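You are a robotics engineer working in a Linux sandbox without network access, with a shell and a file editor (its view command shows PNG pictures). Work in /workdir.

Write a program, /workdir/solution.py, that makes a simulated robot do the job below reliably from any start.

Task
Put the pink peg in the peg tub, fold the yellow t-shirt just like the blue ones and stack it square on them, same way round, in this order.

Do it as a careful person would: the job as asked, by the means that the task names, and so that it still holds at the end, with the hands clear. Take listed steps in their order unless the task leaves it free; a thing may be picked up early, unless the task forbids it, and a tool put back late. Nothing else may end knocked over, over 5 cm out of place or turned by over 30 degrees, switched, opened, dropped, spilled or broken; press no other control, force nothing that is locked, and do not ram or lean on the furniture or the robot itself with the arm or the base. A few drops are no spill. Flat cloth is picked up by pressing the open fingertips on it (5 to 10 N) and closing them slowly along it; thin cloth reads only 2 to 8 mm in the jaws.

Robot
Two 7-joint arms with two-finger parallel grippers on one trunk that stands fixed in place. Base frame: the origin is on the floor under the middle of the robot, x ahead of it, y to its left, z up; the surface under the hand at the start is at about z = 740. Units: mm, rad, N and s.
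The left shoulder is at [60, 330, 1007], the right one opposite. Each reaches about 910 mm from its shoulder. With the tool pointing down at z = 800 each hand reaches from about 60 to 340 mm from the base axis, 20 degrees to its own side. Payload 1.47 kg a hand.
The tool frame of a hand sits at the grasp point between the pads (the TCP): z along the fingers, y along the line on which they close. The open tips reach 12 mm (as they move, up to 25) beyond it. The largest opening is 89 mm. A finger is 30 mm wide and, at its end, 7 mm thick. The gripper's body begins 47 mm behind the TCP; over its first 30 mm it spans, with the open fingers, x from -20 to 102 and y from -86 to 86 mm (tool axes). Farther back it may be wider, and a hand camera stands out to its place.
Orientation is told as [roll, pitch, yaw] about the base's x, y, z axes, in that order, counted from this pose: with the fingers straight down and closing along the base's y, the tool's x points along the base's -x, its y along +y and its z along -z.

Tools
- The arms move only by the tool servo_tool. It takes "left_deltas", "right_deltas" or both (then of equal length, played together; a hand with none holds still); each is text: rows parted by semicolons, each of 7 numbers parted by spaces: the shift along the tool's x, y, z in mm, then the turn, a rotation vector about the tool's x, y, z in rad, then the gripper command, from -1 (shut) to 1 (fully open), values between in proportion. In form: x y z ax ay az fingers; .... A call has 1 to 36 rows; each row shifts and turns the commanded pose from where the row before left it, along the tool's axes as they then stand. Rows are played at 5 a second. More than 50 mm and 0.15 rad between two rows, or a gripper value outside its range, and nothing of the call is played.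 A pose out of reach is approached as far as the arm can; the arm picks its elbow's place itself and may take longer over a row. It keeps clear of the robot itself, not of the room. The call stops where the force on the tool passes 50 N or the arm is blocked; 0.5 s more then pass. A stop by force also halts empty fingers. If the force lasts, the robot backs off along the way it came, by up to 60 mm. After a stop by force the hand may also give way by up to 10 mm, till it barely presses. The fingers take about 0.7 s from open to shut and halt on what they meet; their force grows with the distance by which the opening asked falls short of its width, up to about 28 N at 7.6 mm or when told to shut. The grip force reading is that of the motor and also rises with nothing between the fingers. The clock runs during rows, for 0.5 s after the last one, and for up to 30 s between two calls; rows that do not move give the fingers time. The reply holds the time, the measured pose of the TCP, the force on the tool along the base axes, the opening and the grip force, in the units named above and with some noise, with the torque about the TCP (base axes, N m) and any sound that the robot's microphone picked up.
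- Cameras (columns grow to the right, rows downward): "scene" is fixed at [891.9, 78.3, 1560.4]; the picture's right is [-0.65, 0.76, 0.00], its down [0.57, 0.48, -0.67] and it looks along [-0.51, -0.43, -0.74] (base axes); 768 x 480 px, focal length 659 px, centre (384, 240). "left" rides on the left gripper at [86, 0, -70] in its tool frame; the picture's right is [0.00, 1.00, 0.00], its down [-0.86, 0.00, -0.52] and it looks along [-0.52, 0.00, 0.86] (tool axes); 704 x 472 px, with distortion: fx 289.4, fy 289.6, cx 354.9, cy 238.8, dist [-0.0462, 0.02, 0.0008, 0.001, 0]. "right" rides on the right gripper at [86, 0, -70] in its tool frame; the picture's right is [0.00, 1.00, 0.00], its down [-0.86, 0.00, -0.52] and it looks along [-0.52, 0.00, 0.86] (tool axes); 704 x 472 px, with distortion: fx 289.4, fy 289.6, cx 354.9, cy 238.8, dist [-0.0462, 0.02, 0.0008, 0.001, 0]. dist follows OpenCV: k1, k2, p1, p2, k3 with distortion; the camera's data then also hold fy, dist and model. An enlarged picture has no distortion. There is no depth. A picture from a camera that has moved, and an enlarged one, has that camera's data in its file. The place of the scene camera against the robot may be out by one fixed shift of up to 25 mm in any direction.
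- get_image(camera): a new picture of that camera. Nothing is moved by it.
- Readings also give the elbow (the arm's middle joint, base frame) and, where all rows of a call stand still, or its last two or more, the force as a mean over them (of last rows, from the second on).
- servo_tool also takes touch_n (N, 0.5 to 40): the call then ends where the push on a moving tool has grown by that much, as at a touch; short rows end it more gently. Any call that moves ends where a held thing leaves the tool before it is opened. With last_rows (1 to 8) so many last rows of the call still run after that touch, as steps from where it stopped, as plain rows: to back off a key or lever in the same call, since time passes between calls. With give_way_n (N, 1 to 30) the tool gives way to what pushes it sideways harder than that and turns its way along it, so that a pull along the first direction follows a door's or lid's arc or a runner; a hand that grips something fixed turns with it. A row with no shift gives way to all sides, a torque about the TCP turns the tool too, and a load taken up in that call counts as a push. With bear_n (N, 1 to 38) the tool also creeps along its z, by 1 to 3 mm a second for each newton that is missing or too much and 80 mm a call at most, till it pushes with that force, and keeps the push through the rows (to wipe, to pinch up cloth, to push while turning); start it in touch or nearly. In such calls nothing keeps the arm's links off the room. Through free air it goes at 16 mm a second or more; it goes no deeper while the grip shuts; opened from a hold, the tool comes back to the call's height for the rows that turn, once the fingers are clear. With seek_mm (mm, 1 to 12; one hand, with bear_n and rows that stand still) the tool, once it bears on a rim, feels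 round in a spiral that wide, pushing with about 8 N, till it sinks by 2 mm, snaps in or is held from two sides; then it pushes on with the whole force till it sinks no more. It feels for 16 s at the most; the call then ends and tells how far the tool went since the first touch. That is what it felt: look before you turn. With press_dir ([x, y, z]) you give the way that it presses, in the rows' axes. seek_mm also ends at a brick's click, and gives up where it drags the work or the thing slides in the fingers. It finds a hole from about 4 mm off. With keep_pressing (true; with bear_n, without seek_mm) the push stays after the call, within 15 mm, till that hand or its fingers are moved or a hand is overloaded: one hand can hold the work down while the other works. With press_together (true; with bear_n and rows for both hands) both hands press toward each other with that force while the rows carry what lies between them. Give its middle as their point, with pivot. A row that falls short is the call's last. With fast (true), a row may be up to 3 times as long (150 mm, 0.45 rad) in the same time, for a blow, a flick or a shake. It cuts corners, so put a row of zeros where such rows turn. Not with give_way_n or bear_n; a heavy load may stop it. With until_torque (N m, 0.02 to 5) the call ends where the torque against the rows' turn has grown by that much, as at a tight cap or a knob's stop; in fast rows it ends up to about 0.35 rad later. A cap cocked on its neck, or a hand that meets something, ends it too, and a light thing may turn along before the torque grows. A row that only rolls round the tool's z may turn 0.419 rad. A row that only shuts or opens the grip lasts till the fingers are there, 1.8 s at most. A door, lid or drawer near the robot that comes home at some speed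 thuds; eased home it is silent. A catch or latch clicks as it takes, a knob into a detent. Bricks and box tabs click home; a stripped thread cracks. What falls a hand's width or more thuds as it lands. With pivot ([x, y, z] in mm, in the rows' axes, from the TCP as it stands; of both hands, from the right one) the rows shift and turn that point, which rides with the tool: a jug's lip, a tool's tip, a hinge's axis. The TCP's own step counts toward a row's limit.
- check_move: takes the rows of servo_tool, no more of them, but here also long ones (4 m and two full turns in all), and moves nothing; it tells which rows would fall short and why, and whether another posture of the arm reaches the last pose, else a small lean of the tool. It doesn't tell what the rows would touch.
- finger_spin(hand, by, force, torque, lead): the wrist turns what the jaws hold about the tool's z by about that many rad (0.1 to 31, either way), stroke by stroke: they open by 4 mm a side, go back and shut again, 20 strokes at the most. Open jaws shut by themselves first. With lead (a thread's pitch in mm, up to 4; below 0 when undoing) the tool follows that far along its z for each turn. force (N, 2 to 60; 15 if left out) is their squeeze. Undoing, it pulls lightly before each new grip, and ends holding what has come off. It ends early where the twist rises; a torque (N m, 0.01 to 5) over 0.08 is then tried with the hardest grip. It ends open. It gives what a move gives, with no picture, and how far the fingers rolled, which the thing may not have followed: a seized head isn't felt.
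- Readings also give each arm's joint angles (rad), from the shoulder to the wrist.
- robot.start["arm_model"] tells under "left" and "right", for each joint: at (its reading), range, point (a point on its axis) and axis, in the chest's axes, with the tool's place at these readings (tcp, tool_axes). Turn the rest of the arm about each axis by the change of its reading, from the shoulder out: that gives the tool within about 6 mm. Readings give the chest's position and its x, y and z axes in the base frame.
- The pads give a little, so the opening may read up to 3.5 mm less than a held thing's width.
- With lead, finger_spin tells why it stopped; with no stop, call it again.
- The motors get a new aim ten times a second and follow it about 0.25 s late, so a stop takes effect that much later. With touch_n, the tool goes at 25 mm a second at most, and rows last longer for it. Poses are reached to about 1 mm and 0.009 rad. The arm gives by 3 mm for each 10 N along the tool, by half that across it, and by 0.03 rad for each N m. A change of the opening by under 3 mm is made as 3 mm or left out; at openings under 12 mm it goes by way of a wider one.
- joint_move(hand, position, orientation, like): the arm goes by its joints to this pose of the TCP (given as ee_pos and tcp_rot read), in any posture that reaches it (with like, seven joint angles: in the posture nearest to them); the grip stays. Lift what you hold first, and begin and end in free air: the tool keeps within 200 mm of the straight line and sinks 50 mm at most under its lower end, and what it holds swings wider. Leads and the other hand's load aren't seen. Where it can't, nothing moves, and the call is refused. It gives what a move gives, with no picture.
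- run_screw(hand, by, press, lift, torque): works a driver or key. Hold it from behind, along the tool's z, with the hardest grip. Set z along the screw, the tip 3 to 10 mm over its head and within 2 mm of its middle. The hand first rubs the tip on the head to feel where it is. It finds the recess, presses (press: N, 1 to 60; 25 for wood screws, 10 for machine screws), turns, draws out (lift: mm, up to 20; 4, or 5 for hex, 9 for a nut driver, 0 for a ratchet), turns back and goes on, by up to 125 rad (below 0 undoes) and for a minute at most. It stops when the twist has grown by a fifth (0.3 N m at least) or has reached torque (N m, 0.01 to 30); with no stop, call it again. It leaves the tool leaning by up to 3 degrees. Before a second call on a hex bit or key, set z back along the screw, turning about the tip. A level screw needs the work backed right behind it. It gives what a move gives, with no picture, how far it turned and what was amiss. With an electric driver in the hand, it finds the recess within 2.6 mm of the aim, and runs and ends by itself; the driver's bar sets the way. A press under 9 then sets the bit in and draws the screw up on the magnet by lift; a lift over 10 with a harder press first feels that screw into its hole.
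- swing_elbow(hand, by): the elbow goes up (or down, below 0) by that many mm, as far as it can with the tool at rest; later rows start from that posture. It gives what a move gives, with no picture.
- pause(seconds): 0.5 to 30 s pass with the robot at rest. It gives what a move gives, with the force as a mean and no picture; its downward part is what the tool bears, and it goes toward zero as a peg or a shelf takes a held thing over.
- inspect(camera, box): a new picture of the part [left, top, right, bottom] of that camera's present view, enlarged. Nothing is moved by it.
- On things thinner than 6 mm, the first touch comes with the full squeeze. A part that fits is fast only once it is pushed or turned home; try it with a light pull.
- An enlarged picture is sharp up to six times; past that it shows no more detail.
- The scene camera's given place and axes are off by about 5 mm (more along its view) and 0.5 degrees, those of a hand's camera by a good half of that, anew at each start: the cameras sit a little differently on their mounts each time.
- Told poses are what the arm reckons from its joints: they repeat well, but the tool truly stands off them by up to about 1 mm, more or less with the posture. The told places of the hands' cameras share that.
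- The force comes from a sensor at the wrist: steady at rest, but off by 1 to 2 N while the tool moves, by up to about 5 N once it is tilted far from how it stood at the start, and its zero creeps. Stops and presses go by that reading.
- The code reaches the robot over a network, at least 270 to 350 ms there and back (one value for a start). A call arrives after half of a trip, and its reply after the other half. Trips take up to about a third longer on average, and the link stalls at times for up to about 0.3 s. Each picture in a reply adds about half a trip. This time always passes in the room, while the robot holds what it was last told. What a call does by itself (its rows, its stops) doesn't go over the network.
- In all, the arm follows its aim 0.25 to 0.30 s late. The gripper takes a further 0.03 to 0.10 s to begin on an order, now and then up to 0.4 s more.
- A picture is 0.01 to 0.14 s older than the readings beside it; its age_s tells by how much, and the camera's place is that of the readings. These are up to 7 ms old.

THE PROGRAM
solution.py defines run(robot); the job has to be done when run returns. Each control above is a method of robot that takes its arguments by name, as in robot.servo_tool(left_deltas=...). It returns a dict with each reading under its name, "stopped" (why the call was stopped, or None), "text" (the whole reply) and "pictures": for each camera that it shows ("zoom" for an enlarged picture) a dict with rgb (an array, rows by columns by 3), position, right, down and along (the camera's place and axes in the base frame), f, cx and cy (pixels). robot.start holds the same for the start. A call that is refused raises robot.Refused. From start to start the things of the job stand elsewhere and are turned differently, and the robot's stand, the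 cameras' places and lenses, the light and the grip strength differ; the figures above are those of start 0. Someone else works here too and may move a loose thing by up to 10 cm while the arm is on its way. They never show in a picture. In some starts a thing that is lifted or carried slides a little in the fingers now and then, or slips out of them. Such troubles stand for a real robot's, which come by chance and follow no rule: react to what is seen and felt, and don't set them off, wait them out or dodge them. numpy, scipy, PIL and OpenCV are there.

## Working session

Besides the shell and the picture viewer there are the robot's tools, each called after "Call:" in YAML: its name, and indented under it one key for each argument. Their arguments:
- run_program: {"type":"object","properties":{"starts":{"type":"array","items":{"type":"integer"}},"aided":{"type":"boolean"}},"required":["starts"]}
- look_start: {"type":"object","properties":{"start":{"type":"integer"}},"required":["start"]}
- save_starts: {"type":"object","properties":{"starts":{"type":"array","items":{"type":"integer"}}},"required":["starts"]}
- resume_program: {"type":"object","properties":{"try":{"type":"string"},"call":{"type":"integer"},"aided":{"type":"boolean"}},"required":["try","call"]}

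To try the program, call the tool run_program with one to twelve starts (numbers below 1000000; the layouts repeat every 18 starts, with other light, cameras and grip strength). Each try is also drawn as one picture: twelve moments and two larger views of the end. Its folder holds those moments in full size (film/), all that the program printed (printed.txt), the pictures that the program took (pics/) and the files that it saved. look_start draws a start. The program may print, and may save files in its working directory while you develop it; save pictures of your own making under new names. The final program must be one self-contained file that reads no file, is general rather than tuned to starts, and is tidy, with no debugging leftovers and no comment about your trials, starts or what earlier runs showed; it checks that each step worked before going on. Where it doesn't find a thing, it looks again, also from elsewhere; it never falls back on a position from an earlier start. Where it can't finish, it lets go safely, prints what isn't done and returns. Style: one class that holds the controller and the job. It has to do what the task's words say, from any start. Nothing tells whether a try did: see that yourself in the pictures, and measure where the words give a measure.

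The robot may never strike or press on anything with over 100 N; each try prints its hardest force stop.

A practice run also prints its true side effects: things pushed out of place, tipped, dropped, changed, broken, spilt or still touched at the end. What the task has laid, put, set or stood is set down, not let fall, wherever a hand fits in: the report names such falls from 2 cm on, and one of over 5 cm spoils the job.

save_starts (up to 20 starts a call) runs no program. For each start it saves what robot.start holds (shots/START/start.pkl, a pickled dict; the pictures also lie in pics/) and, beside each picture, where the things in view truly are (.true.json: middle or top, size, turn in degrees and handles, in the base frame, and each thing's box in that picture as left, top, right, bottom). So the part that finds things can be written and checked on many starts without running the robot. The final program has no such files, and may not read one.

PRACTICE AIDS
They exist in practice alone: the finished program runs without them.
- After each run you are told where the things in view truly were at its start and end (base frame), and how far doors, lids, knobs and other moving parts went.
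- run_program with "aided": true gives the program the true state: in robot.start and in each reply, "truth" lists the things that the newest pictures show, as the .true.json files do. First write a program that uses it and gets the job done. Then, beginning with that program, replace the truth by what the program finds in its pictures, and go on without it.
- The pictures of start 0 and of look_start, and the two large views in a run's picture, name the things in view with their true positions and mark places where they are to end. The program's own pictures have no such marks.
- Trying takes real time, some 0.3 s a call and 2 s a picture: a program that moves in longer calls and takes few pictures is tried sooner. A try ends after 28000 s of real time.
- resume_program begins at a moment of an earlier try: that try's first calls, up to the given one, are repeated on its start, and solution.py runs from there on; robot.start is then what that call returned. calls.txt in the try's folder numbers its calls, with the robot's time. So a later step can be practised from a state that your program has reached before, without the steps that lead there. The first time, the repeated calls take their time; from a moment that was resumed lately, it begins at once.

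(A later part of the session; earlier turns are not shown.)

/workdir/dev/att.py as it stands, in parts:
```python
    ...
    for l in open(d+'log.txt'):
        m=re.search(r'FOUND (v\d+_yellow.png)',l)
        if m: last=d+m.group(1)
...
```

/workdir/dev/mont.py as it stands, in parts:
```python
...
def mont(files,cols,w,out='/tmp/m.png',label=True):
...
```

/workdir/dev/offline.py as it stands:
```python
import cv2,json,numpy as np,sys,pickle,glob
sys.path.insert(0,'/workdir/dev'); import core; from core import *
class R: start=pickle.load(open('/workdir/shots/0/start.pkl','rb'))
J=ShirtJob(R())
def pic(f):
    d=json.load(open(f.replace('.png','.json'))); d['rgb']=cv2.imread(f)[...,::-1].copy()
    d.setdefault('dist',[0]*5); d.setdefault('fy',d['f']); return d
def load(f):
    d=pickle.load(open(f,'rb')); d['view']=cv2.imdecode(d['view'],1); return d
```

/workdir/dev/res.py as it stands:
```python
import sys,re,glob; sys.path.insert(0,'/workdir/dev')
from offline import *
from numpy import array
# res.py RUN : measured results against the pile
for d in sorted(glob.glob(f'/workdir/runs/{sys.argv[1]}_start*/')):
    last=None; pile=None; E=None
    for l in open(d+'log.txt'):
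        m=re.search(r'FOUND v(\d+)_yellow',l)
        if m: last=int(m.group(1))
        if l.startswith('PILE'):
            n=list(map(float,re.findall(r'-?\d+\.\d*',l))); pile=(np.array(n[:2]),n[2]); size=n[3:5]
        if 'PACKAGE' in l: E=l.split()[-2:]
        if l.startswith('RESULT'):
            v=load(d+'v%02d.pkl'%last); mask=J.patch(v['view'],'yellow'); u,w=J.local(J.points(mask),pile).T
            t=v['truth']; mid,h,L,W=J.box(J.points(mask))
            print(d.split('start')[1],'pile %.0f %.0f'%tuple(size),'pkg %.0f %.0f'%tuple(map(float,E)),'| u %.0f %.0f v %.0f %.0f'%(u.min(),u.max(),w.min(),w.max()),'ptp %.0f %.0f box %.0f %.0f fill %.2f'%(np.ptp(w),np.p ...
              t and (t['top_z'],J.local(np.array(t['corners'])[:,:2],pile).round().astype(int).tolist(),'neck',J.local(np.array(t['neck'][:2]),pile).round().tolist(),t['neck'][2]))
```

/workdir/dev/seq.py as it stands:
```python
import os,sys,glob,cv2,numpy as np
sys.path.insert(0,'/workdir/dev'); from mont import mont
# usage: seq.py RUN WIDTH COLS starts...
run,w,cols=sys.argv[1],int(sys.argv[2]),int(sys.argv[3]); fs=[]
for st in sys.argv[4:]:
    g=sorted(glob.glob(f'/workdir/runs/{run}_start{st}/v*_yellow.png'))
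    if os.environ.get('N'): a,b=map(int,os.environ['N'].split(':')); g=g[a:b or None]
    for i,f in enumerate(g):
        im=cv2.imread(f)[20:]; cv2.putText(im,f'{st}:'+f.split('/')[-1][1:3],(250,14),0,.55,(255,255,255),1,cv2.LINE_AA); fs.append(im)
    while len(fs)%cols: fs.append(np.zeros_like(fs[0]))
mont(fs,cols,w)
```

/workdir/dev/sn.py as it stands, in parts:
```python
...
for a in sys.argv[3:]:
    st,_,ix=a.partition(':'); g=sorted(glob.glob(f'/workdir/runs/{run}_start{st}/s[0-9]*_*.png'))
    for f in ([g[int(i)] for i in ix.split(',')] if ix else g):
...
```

```bash
cd /workdir; python3 dev/res.py 028 | cut -c1-200; for s in 162 180 145 147 148 149 151 152 154 155 159 160; do echo == $s $(grep VARIANT runs/028_start$s/log.txt); grep -E "HEM|HELD|TROUBLE|TUG|CRASH" runs/028_start$s/log.txt | cut -c1-170; done
cat > dev/st.py <<'E'
import cv2,glob,sys,re,numpy as np
sys.path.insert(0,'/workdir/dev'); from mont import mont
# st.py RUN WIDTH COLS starts : package and each result, from above
run,w,cols=sys.argv[1],int(sys.argv[2]),int(sys.argv[3]); fs=[]
def crop(f,txt):
    im=cv2.imread(f); hsv=cv2.cvtColor(im,cv2.COLOR_BGR2HSV); m=(hsv[...,0]>15)&(hsv[...,0]<37)&(hsv[...,1]>115)
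    ys,xs=np.nonzero(m); cy,cx=int(np.median(ys)),int(np.median(xs))
    p=cv2.copyMakeBorder(im,200,200,200,200,cv2.BORDER_CONSTANT)
    c=cv2.resize(p[cy+125:cy+275,cx+130:cx+270],None,fx=2,fy=2,interpolation=cv2.INTER_CUBIC)
    cv2.putText(c,txt,(4,18),0,.6,(255,255,255),1,cv2.LINE_AA); return c
for st in sys.argv[4:]:
    d=f'/workdir/runs/{run}_start{st}/'; last=None
    for l in open(d+'log.txt'):
        m=re.search(r'FOUND (v\d+_yellow.png)',l)
        if m: last=d+m.group(1)
        if 'HELD' in l: fs.append(crop(last,st+' package'))
        if l.startswith('RESULT'): fs.append(crop(last,st+' '+l.split()[1][:5]))
mont(fs,cols,w)
E
python3 dev/st.py 028 230 8 162 180 145 147 148 149 151 154 155 159 160
```

```text
145/ pile 221 180 pkg 223 192 | u -92 98 v 12 213 ptp 201 190 box 201 189 fill 0.93 (825.0, [[-90, 22], [-81, 201], [87, 199], [92, 22]], 'neck', [14.0, 181.0], 809.0)
145/ pile 221 180 pkg 223 192 | u -89 100 v 27 242 ptp 215 189 box 214 189 fill 0.88 (834.0, [[-87, 41], [-60, 230], [60, 243], [90, 38]], 'neck', [13.0, 230.0], 796.0)
145/ pile 221 180 pkg 223 192 | u -92 100 v 22 240 ptp 217 192 box 217 192 fill 0.89 (819.0, [[-88, 31], [-61, 231], [75, 230], [98, 39]], 'neck', [14.0, 232.0], 791.0)
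147/ pile 221 181 pkg 220 183 | u -90 98 v 12 209 ptp 197 188 box 194 190 fill 0.94 (832.0, [[-80, 11], [-78, 201], [90, 190], [91, 8]], 'neck', [14.0, 179.0], 814.0)
147/ pile 221 181 pkg 220 183 | u -92 92 v 35 247 ptp 213 184 box 210 185 fill 0.86 (839.0, [[-77, 32], [-80, 205], [83, 216], [90, 36]], 'neck', [24.0, 228.0], 779.0)
147/ pile 221 181 pkg 220 183 | u -92 94 v 31 249 ptp 218 186 box 217 187 fill 0.86 (821.0, [[-79, 26], [-80, 206], [88, 219], [87, 27]], 'neck', [23.0, 228.0], 772.0)
148/ pile 220 181 pkg 213 184 | u -91 100 v 11 239 ptp 227 190 box 224 185 fill 0.88 (828.0, [[-69, 224], [73, 216], [97, 24], [-77, 10]], 'neck', [-13.0, 191.0], 810.0)
148/ pile 220 181 pkg 213 184 | u -91 100 v 11 239 ptp 227 190 box 224 184 fill 0.88 (828.0, [[-69, 224], [73, 216], [97, 24], [-77, 10]], 'neck', [-13.0, 191.0], 810.0)
148/ pile 220 181 pkg 213 184 | u -91 94 v 7 237 ptp 229 184 box 230 178 fill 0.92 (822.0, [[-84, 208], [74, 219], [93, 17], [-78, 5]], 'neck', [-12.0, 190.0], 799.0)
149/ pile 221 180 pkg 218 189 | u -102 94 v -17 195 ptp 213 197 box 210 193 fill 0.93 (823.0, [[-102, 10], [-89, 191], [90, 181], [81, -11]], 'neck', [4.0, 187.0], 792.0)
149/ pile 221 180 pkg 218 189 | u -102 96 v 7 243 ptp 237 197 box 222 200 fill 0.84 (830.0, [[-100, 38], [-37, 249], [54, 233], [82, 17]], 'neck', [6.0, 229.0], 783.0)
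149/ pile 221 180 pkg 218 189 | u -100 94 v 1 241 ptp 240 194 box 228 200 fill 0.84 (818.0, [[-101, 31], [-38, 247], [53, 235], [78, 9]], 'neck', [7.0, 228.0], 783.0)
151/ pile 220 180 pkg 212 192 | u -103 101 v 4 222 ptp 217 204 box 210 197 fill 0.90 (828.0, [[-104, 24], [-70, 225], [88, 189], [77, 9]], 'neck', [6.0, 185.0], 794.0)
151/ pile 220 180 pkg 212 192 | u -100 100 v 21 225 ptp 204 200 box 206 198 fill 0.89 (829.0, [[-99, 28], [-77, 225], [87, 201], [84, 25]], 'neck', [1.0, 201.0], 793.0)
151/ pile 220 180 pkg 212 192 | u -101 101 v 13 225 ptp 213 201 box 209 200 fill 0.91 (819.0, [[-100, 23], [-77, 228], [88, 202], [80, 17]], 'neck', [3.0, 199.0], 791.0)
154/ pile 221 181 pkg 208 185 | u -96 97 v 9 225 ptp 216 192 box 212 192 fill 0.92 (827.0, [[-92, 16], [-82, 227], [77, 211], [91, 17]], 'neck', [-5.0, 168.0], 810.0)
154/ pile 221 181 pkg 208 185 | u -93 99 v 15 227 ptp 211 192 box 211 191 fill 0.94 (821.0, [[-88, 19], [-84, 227], [80, 224], [98, 30]], 'neck', [-4.0, 211.0], 795.0)
154/ pile 221 181 pkg 208 185 | u -95 99 v 15 229 ptp 214 193 box 214 193 fill 0.94 (817.0, [[-88, 18], [-87, 226], [82, 225], [94, 25]], 'neck', [-1.0, 210.0], 792.0)
155/ pile 225 183 pkg 214 194 | u -105 99 v 6 224 ptp 218 204 box 216 205 fill 0.93 (821.0, [[-96, 9], [-84, 201], [90, 207], [92, 10]], 'neck', [-11.0, 193.0], 795.0)
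155/ pile 225 183 pkg 214 194 | u -105 99 v 6 224 ptp 218 204 box 216 205 fill 0.92 (821.0, [[-96, 9], [-84, 201], [90, 207], [92, 10]], 'neck', [-11.0, 193.0], 795.0)
155/ pile 225 183 pkg 214 194 | u -106 99 v 2 224 ptp 223 205 box 222 206 fill 0.93 (816.0, [[-96, 7], [-86, 201], [91, 207], [90, 6]], 'neck', [-11.0, 191.0], 789.0)
159/ pile 218 177 pkg 197 180 | u -101 86 v 7 230 ptp 223 187 box 217 186 fill 0.85 (835.0, [[-105, 22], [-65, 221], [71, 206], [73, 9]], 'neck', [13.0, 184.0], 807.0)
159/ pile 218 177 pkg 197 180 | u -97 90 v 19 234 ptp 215 187 box 210 189 fill 0.87 (832.0, [[-100, 27], [-67, 223], [74, 220], [75, 19]], 'neck', [11.0, 196.0], 807.0)
159/ pile 218 177 pkg 197 180 | u -99 87 v 11 234 ptp 222 185 box 215 189 fill 0.87 (816.0, [[-100, 21], [-70, 228], [71, 221], [73, 9]], 'neck', [10.0, 194.0], 803.0)
160/ pile 222 182 pkg 240 192 | u -115 104 v 4 225 ptp 221 219 box 220 204 fill 0.85 (839.0, [[-109, 30], [-62, 208], [81, 186], [88, 1]], 'neck', [10.0, 167.0], 809.0)
160/ pile 222 182 pkg 240 192 | u -109 109 v 22 253 ptp 231 218 box 227 218 fill 0.81 (822.0, [[-104, 31], [-46, 233], [80, 217], [103, 24]], 'neck', [26.0, 231.0], 783.0)
160/ pile 222 182 pkg 240 192 | u -107 107 v 18 247 ptp 230 214 box 223 214 fill 0.85 (816.0, [[-103, 28], [-46, 236], [82, 222], [104, 20]], 'neck', [21.0, 232.0], 777.0)
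162/ pile 222 180 pkg 214 187 | u -108 88 v -6 216 ptp 222 196 box 216 186 fill 0.90 (831.0, [[-105, 19], [-80, 209], [82, 182], [69, 3]], 'neck', [-18.0, 178.0], 795.0)
162/ pile 222 180 pkg 214 187 | u -104 90 v 4 218 ptp 214 194 box 210 192 fill 0.89 (831.0, [[-97, 15], [-85, 212], [84, 180], [78, 24]], 'neck', [-13.0, 191.0], 793.0)
162/ pile 222 180 pkg 214 187 | u -104 89 v 4 218 ptp 214 193 box 211 188 fill 0.91 (821.0, [[-99, 12], [-88, 213], [86, 181], [69, 10]], 'neck', [-12.0, 191.0], 793.0)
180/ pile 224 183 pkg 220 193 | u -90 100 v 6 224 ptp 218 190 box 220 184 fill 0.91 (827.0, [[-76, 17], [-79, 206], [87, 211], [100, 16]], 'neck', [7.0, 195.0], 805.0)
180/ pile 224 183 pkg 220 193 | u -90 100 v 6 224 ptp 218 190 box 220 184 fill 0.91 (827.0, [[-76, 17], [-79, 206], [87, 211], [100, 16]], 'neck', [7.0, 195.0], 805.0)
180/ pile 224 183 pkg 220 193 | u -90 95 v 2 223 ptp 221 185 box 222 182 fill 0.94 (821.0, [[-73, 9], [-85, 212], [93, 210], [99, 13]], 'neck', [14.0, 194.0], 802.0)
== 162 VARIANT creep 0 release (28, 60, 10) hem 42 (30, 35, 7)
  HEM 344.9022019656103 53.01457605496701 [[-55.0, -7.0], [57.0, -17.0]]
  HELD 20 [222. 216.] 56 [[-46.0, 185.0], [70.0, 181.0]] [6.5, 7.3] [[-33.0, 180.0], [63.0, 175.0]]
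  TUG 52 197.39991878749987 24.53715396640638
  TUG -52 215.87169890324918 6.065373850657068
== 180 VARIANT creep 15 release (28, 60, 10) hem 42 (30, 35, 7)
  HEM 373.7881988312504 58.08038950535892 [[-53.0, -6.0], [67.0, -5.0]]
  HELD 4 [226. 226.] 61 [[-62.0, 187.0], [54.0, 187.0]] [10.0, 10.0] [[-51.0, 169.0], [48.0, 168.0]]
  TUG 52 221.73028229250107 2.481296076639552
  TUG -52 224.07371710330528 0.13786126583534042
== 145 VARIANT creep 0 release (44, 50, 0) hem 48 (44, 35, 0)
  HEM 357.12770365647344 51.91283407610826 [[-55.0, -6.0], [55.0, -5.0]]
  HELD -16 [226. 229.] 63 [[-74.0, 187.0], [42.0, 189.0]] [8.3, 8.3] [[-58.0, 181.0], [34.0, 182.0]]
  TUG 52 203.81023972934878 17.215608659323095
  TUG -52 210.91860872775223 10.107239660919646
== 147 VARIANT creep 15 release (44, 50, 0) hem 42 (30, 35, 7)
  HEM 364.84232445253775 47.40844332457863 [[-45.0, 0.0], [53.0, -13.0]]
  HELD -4 [224. 227.] 60 [[-62.0, 186.0], [54.0, 188.0]] [10.6, 8.9] [[-57.0, 167.0], [48.0, 168.0]]
  TUG 52 199.27403987739993 21.909950601115696
  TUG -52 207.05951202183562 14.12447845668001
== 148 VARIANT creep 0 release (28, 60, 10) hem 42 (30, 35, 7)
  HEM 345.5379774816199 52.05324390240175 [[-58.0, -13.0], [53.0, -15.0]]
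  HELD 8 [219. 217.] 56 [[-50.0, 183.0], [66.0, 182.0]] [7.6, 8.4] [[-36.0, 178.0], [59.0, 176.0]]
  TUG 52 227.99224848752442 -7.956680250219733
  TUG -52 229.95015675529362 -9.914588517988932
== 149 VARIANT creep 15 release (28, 60, 10) hem 48 (44, 35, 0)
  HEM 325.17492674952484 51.751076686787925 [[-54.0, -10.0], [54.0, -15.0]]
  HELD -8 [220. 226.] 57 [[-66.0, 185.0], [50.0, 188.0]] [7.9, 9.9] [[-62.0, 167.0], [42.0, 169.0]]
  TUG 52 190.38795278878774 30.349596039337257
  TUG -52 194.6813054500169 26.056243378108093
== 151 VARIANT creep 0 release (44, 50, 0) hem 42 (30, 35, 7)
  HEM 335.66171388354445 55.4620759694063 [[-68.0, -5.0], [48.0, -17.0]]
  HELD -2 [212. 220.] 56 [[-60.0, 178.0], [56.0, 182.0]] [6.5, 8.8] [[-47.0, 174.0], [48.0, 174.0]]
  TUG 52 201.74467127128008 18.210818841024604
  TUG -52 221.58507215014708 -1.6295820378423969
== 152 VARIANT creep 15 release (44, 50, 0) hem 42 (30, 35, 7)
  TROUBLE a pose is out of the left arm's reach
  TROUBLE a pose is out of the left arm's reach
  TROUBLE a pose is out of the left arm's reach
  TROUBLE a pose is out of the left arm's reach
  TROUBLE the hem would not be pinched
== 154 VARIANT creep 0 release (28, 60, 10) hem 48 (44, 35, 0)
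  HEM 356.18693721062897 49.97591917629455 [[-48.0, -3.0], [58.0, -11.0]]
  HELD 6 [215. 213.] 56 [[-52.0, 178.0], [64.0, 177.0]] [8.1, 8.7] [[-39.0, 175.0], [56.0, 170.0]]
  TUG 52 209.85574534605158 11.321042984026548
  TUG -52 225.38057372619775 -4.203785396119628
== 155 VARIANT creep 15 release (28, 60, 10) hem 42 (30, 35, 7)
  HEM 361.19319666242745 55.20599235176043 [[-60.0, -2.0], [53.0, -9.0]]
  HELD 10 [221. 218.] 56 [[-48.0, 184.0], [68.0, 183.0]] [8.9, 8.5] [[-44.0, 166.0], [60.0, 163.0]]
  TUG 52 218.86497687171325 5.915266048208622
  TUG -52 220.70350657693768 4.076736342984191
== 159 VARIANT creep 0 release (44, 50, 0) hem 42 (30, 35, 7)
  HEM 333.5465240739829 46 [[-51.0, -14.0], [44.0, -15.0]]
  HELD -18 [197. 205.] 56 [[-76.0, 163.0], [40.0, 167.0]] [7.1, 8.1] [[-72.0, 160.0], [31.0, 161.0]]
  TUG 52 209.30675156503798 8.301601096094828
  TUG -52 225.37179672311544 -7.763444061982625
== 160 VARIANT creep 15 release (44, 50, 0) hem 48 (44, 35, 0)
  HEM 358.65985341413244 48.790839397311665 [[-44.0, 1.0], [56.0, 1.0]]
  HELD -18 [237. 250.] 84 [[-76.0, 190.0], [40.0, 196.0]] [8.8, 9.7] [[-71.0, 169.0], [31.0, 175.0]]
  TUG 52 198.40402138781715 23.832901829956285
  TUG -52 217.9999811495888 4.236942068184646
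```

View /tmp/m.png

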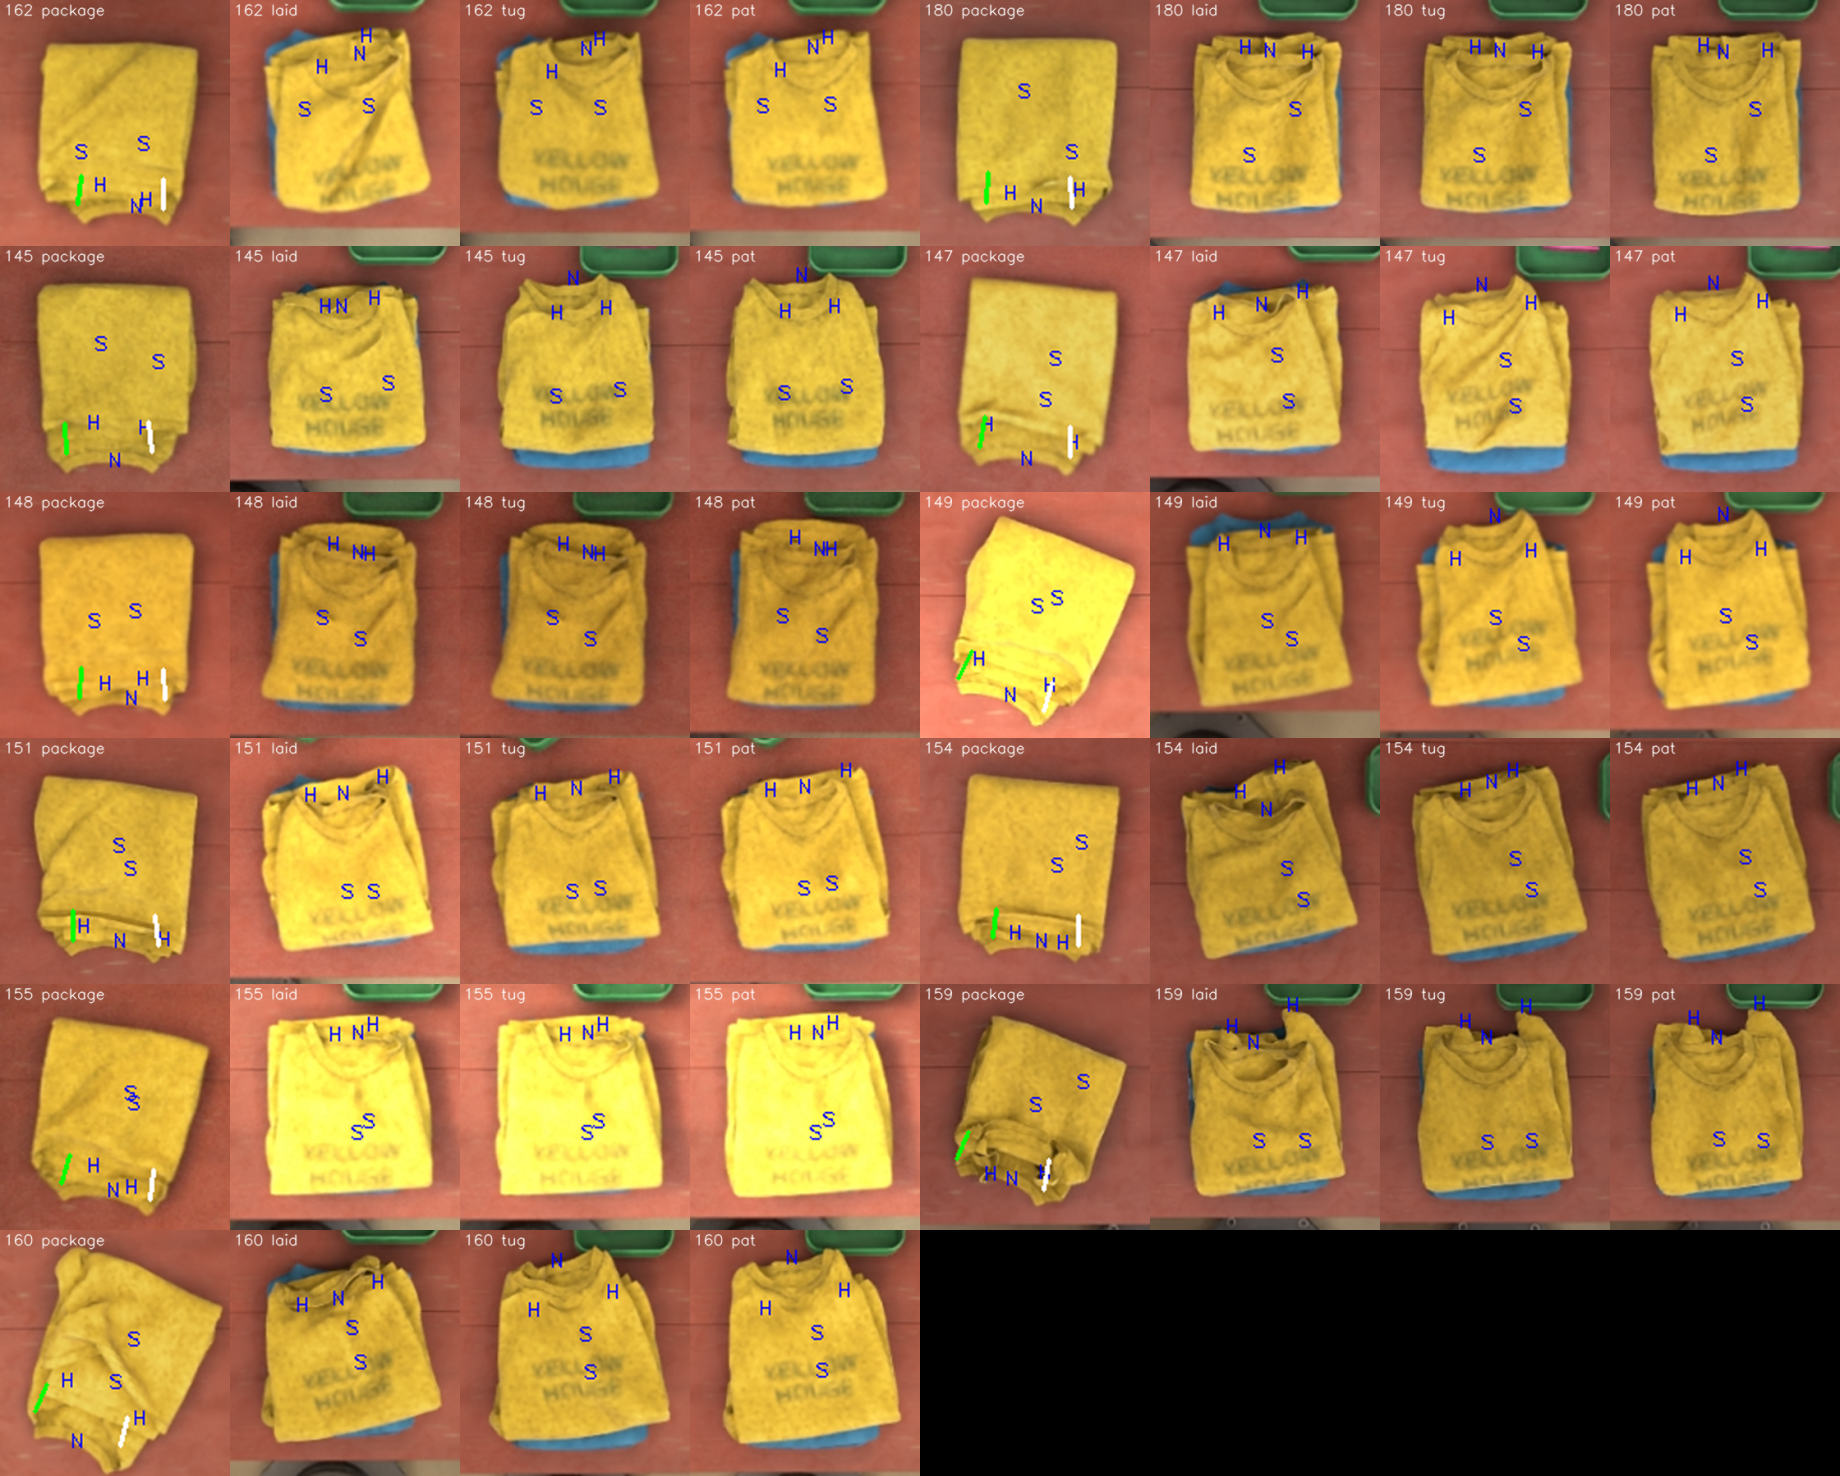

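```bash
cd /workdir; for s in 149 155 180 148; do echo == $s; grep -A14 HELD runs/028_start$s/log.txt | grep servo | cut -c1-170 | sed -n 3,7p; grep PILE runs/028_start$s/log.txt | tail -1; done; N=4:14 python3 dev/seq.py 028 185 10 152 159 160 149
```

```text
== 149
#164 servo 1879/403 [ 396 -122  988] f[ 0.7 -3.5  0.2] w6.9 j[0.2 0.2 0.7 2.5] [ 397 -234  992] f[ 0.4  3.7 -0.8] w8.2 j[ 0.7 -0.5 -0.4  1.8] 
#165 servo 2029/407 [ 568 -116  802] f[ 0.2 -2.2  3.1] w7.3 j[0.3 0.9 0.5 2.4] [ 574 -227  803] f[-1.2  3.2  3.4] w8.9 j[ 0.6  0.4 -0.5  1.2] 
#167 servo 2132/411 [627 -95 977] f[0.4 0.  0.1] w28.1 j[0.3 0.8 0.6 2.3] [ 635 -244  978] f[ 0.8  0.3 -0.4] w28.1 j[ 0.5  0.4 -0.6  1.3] 
#170 servo 2140/420 [511 462 990] f[0.5 0.1 0.1] w28.1 j[-0.3 -0.   0.  -0.3] [ 473 -182 1204] f[ 0.6  0.  -0.4] w88.8 j[ 0.4 -0.3 -0.   0.4] 
PILE (array([ 417.63427574, -186.12466545]), np.float64(0.037020115454054814)) (220.737548828125, 179.65460205078125)
== 155
#170 servo 1913/411 [352 -94 987] f[ 0.2 -4.  -0.3] w7.8 j[-0.9 -0.8  1.4  1.8] [ 354 -206  982] f[ 0.1  4.4 -0.2] w7.0 j[ 0.7 -0.6 -0.4  1.9] 
#171 servo 2043/415 [527 -87 803] f[-0.6 -3.4  4.4] w8.1 j[-1.6 -1.1  1.9  1.6] [ 531 -198  801] f[-0.7  3.6  2.8] w7.0 j[ 0.8  0.3 -0.6  1.3] 
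#173 servo 2153/419 [587 -65 976] f[ 0.3 -0.6 -0.4] w28.1 j[-1.9 -1.   1.8  1.7] [ 591 -214  978] f[-0.1  0.6 -0.5] w28.5 j[ 0.7  0.2 -0.6  1.4] 
#176 servo 2159/426 [510 463 990] f[ 0.1 -0.3  0.3] w28.1 j[-0.3 -0.   0.  -0.3] [ 432 -134 1205] f[-0.2  0.6 -0.3] w88.8 j[ 0.6 -0.3  0.   0.6] 
PILE (array([ 373.47763699, -138.9408958 ]), np.float64(0.03997868768805102)) (224.78024291992188, 183.2934112548828)
== 180
#172 servo 2197/412 [ 352 -495  992] f[-0.2 -1.9 -1.2] w8.9 j[ 1.1  1.   0.2 -0.4] [ 355 -601  990] f[0.5 3.6 0.6] w8.9 j[-2.3  0.9  2.   1.3] 
#173 servo 2263/415 [ 496 -459  835] f[-0.4 -2.4 -0.9] w8.4 j[ 0.9  1.4  0.4 -0.8] [ 504 -567  829] f[-0.1  3.9  1. ] w8.9 j[-1.7  1.   1.4  1.5] 
#174 servo 2287/417 [ 497 -459  836] f[-0.2  1.7 -0.1] w29.7 j[ 0.9  1.4  0.4 -0.8] [ 504 -568  829] f[0.2 0.3 0.3] w8.9 j[-1.7  1.   1.4  1.5] 
#175 servo 2311/419 [ 525 -434  805] f[-0.4  1.8 -0.1] w29.7 j[ 0.8  1.4  0.4 -0.8] [ 528 -594  800] f[-0.2 -0.3  4.2] w8.9 j[-1.6  1.1  1.3  1.5] 
#177 servo 2356/424 [ 551 -330  928] f[-0.2  1.9 -0.3] w29.7 j[ 0.4  0.9  0.6 -0.9] [ 587 -611  977] f[0.4 0.2 0. ] w28.1 j[-1.3  1.   1.4  1.3] 
PILE (array([ 372.32066501, -555.29927262]), np.float64(0.034469100493597526)) (224.21157836914062, 183.33932495117188)
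== 148
#149 servo 1671/361 [ 351 -392 1001] f[ 0.9 -3.4 -0.5] w6.5 j[ 1.   0.8  0.3 -0.4] [ 352 -498  993] f[ 0.   3.7 -0.6] w6.8 j[-1.1 -0.4  0.4  0.7] 
#150 servo 1746/365 [ 538 -390  807] f[ 0.4 -1.7  3.9] w6.8 j[ 0.8  1.3  0.4 -0.8] [ 539 -494  799] f[-0.7  2.6  4. ] w7.2 j[-0.9  0.4  0.6  1.2] 
#152 servo 1877/370 [ 575 -302  944] f[ 1.4 -0.1  0.5] w27.6 j[ 0.5  0.9  0.6 -0.8] [ 599 -511  975] f[ 0.3  0.5 -0.6] w27.9 j[-0.8  0.4  0.6  1.2] 
#155 servo 1886/377 [509 461 988] f[0.1 0.  0.2] w27.6 j[-0.2 -0.  -0.  -0.3] [ 430 -432 1205] f[ 0.2 -0.2 -0.5] w88.7 j[-0.4 -0.5  0.  -0.3] 
PILE (array([ 373.0906172 , -434.35220912]), np.float64(0.020830322262596734)) (220.0355682373047, 181.2939910888672)
```

View /tmp/m.png

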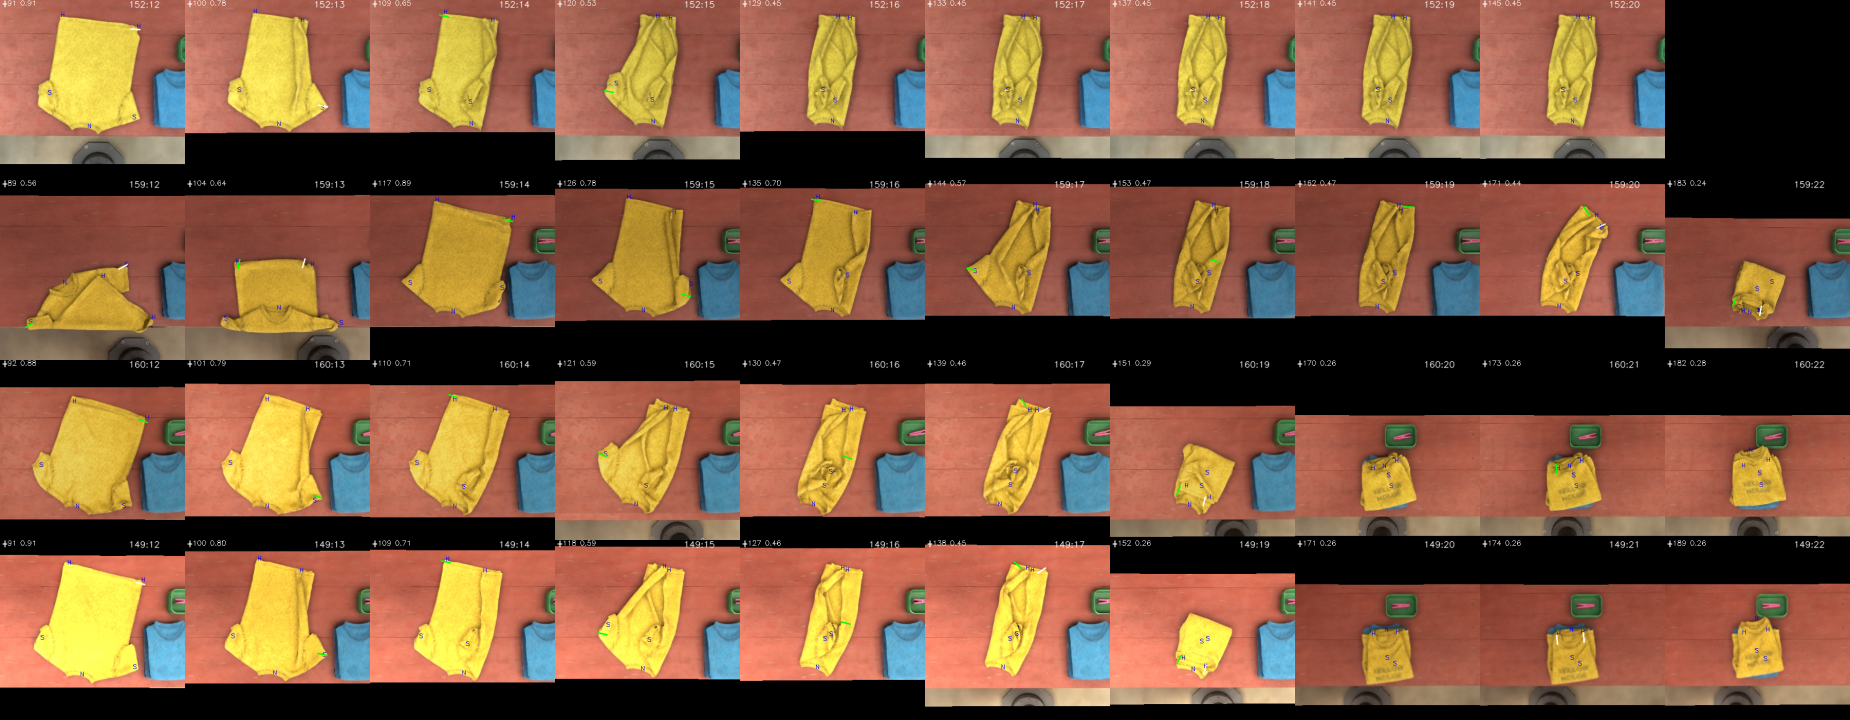

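```bash
cd /workdir; for s in 162 180 145 147 148 149 151 152 154 155 159 160; do grep "STRIP" runs/028_start$s/log.txt | python3 -c "
import sys,re,numpy as np
for l in sys.stdin:
    n=np.array(list(map(int,re.findall(r'-?\d+',l)))).reshape(2,-1); print('$s',n[0],n[1],n[1]-n[0])
" | uniq; done; python3 dev/att.py 028 265 162 180 145 147 148 149 151 154 155 159 160
```

```text
162 [-84 -83 -87 -86 -88 -89 -93 -91 -84 -78] [75 81 84 88 92 95 93 89 84 74] [159 164 171 174 180 184 186 180 168 152]
162 [-82 -82 -86 -86 -88 -87 -93 -89 -85 -78] [76 80 85 89 91 93 91 88 84 74] [158 162 171 175 179 180 184 177 169 152]
180 [-83 -87 -91 -93 -93 -89 -85 -88 -86 -86] [87 89 89 89 93 93 93 88 82 76] [170 176 180 182 186 182 178 176 168 162]
180 [-82 -87 -89 -91 -87 -87 -86 -86 -86 -84] [88 90 87 85 85 89 90 88 86 78] [170 177 176 176 172 176 176 174 172 162]
145 [-75 -79 -86 -89 -92 -92 -87 -88 -88 -89] [81 81 84 83 87 90 93 92 88 75] [156 160 170 172 179 182 180 180 176 164]
145 [-76 -81 -86 -86 -83 -88 -89 -90 -90 -91] [78 79 82 84 87 90 91 91 86 73] [154 160 168 170 170 178 180 181 176 164]
147 [-77 -78 -82 -88 -90 -89 -87 -81 -84 -82] [76 80 84 85 87 89 91 86 82 72] [153 158 166 173 177 178 178 167 166 154]
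148 [-80 -84 -87 -88 -86 -85 -86 -84 -81 -78] [76 82 83 88 90 91 88 86 77 70] [156 166 170 176 176 176 174 170 158 148]
148 [-79 -84 -87 -88 -86 -85 -86 -85 -82 -78] [77 82 83 88 90 91 88 85 77 70] [156 166 170 176 176 176 174 170 159 148]
149 [-81 -80 -91 -85 -87 -84 -81 -79 -79 -79] [75 79 84 91 93 93 86 79 68 59] [156 159 175 176 180 177 167 158 147 138]
149 [-78 -80 -90 -84 -85 -83 -79 -77 -77 -77] [76 81 84 88 85 87 85 79 70 61] [154 161 174 172 170 170 164 156 147 138]
151 [-86 -82 -86 -84 -84 -82 -82 -81 -78 -71] [72 81 85 87 89 89 85 79 71 65] [158 163 171 171 173 171 167 160 149 136]
151 [-86 -82 -86 -84 -84 -82 -82 -82 -78 -71] [72 81 85 87 89 89 85 79 71 65] [158 163 171 171 173 171 167 161 149 136]
152 [-77 -78 -83 -88 -91 -91 -87 -82 -77 -76] [68 77 89 90 87 85 86 83 80 75] [145 155 172 178 178 176 173 165 157 151]
152 [-76 -78 -83 -88 -91 -90 -87 -82 -78 -77] [69 78 89 90 87 85 86 83 80 75] [145 156 172 178 178 175 173 165 158 152]
154 [-78 -83 -85 -87 -92 -92 -88 -83 -83 -79] [76 82 86 89 91 91 88 86 80 75] [154 165 171 176 183 183 176 169 163 154]
154 [-76 -81 -84 -86 -91 -91 -88 -84 -83 -79] [78 81 85 86 86 91 91 88 81 75] [154 162 169 172 177 182 179 172 164 154]
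155 [-81 -82 -89 -95 -99 -95 -91 -87 -87 -84] [78 83 88 91 94 95 95 92 85 77] [159 165 177 186 193 190 186 179 172 161]
155 [-81 -82 -89 -92 -91 -91 -90 -87 -85 -83] [79 83 87 88 88 93 94 90 83 77] [160 165 176 180 179 184 184 177 168 160]
159 [-79 -82 -84 -87 -88 -89 -90 -86 -78 -70] [70 81 88 90 90 86 84 82 81 78] [149 163 172 177 178 175 174 168 159 148]
159 [-77 -80 -81 -85 -86 -87 -89 -85 -77 -68] [74 81 86 86 83 85 85 84 82 78] [151 161 167 171 169 172 174 169 159 146]
160 [-87 -86 -80 -84 -87 -91 -91 -93 -92 -83] [76 79 83 88 94 96 95 91 84 73] [163 165 163 172 181 187 186 184 176 156]
160 [-83 -83 -78 -86 -89 -91 -91 -91 -90 -80] [78 81 84 85 89 94 95 92 84 75] [161 164 162 171 178 185 186 183 174 155]
```

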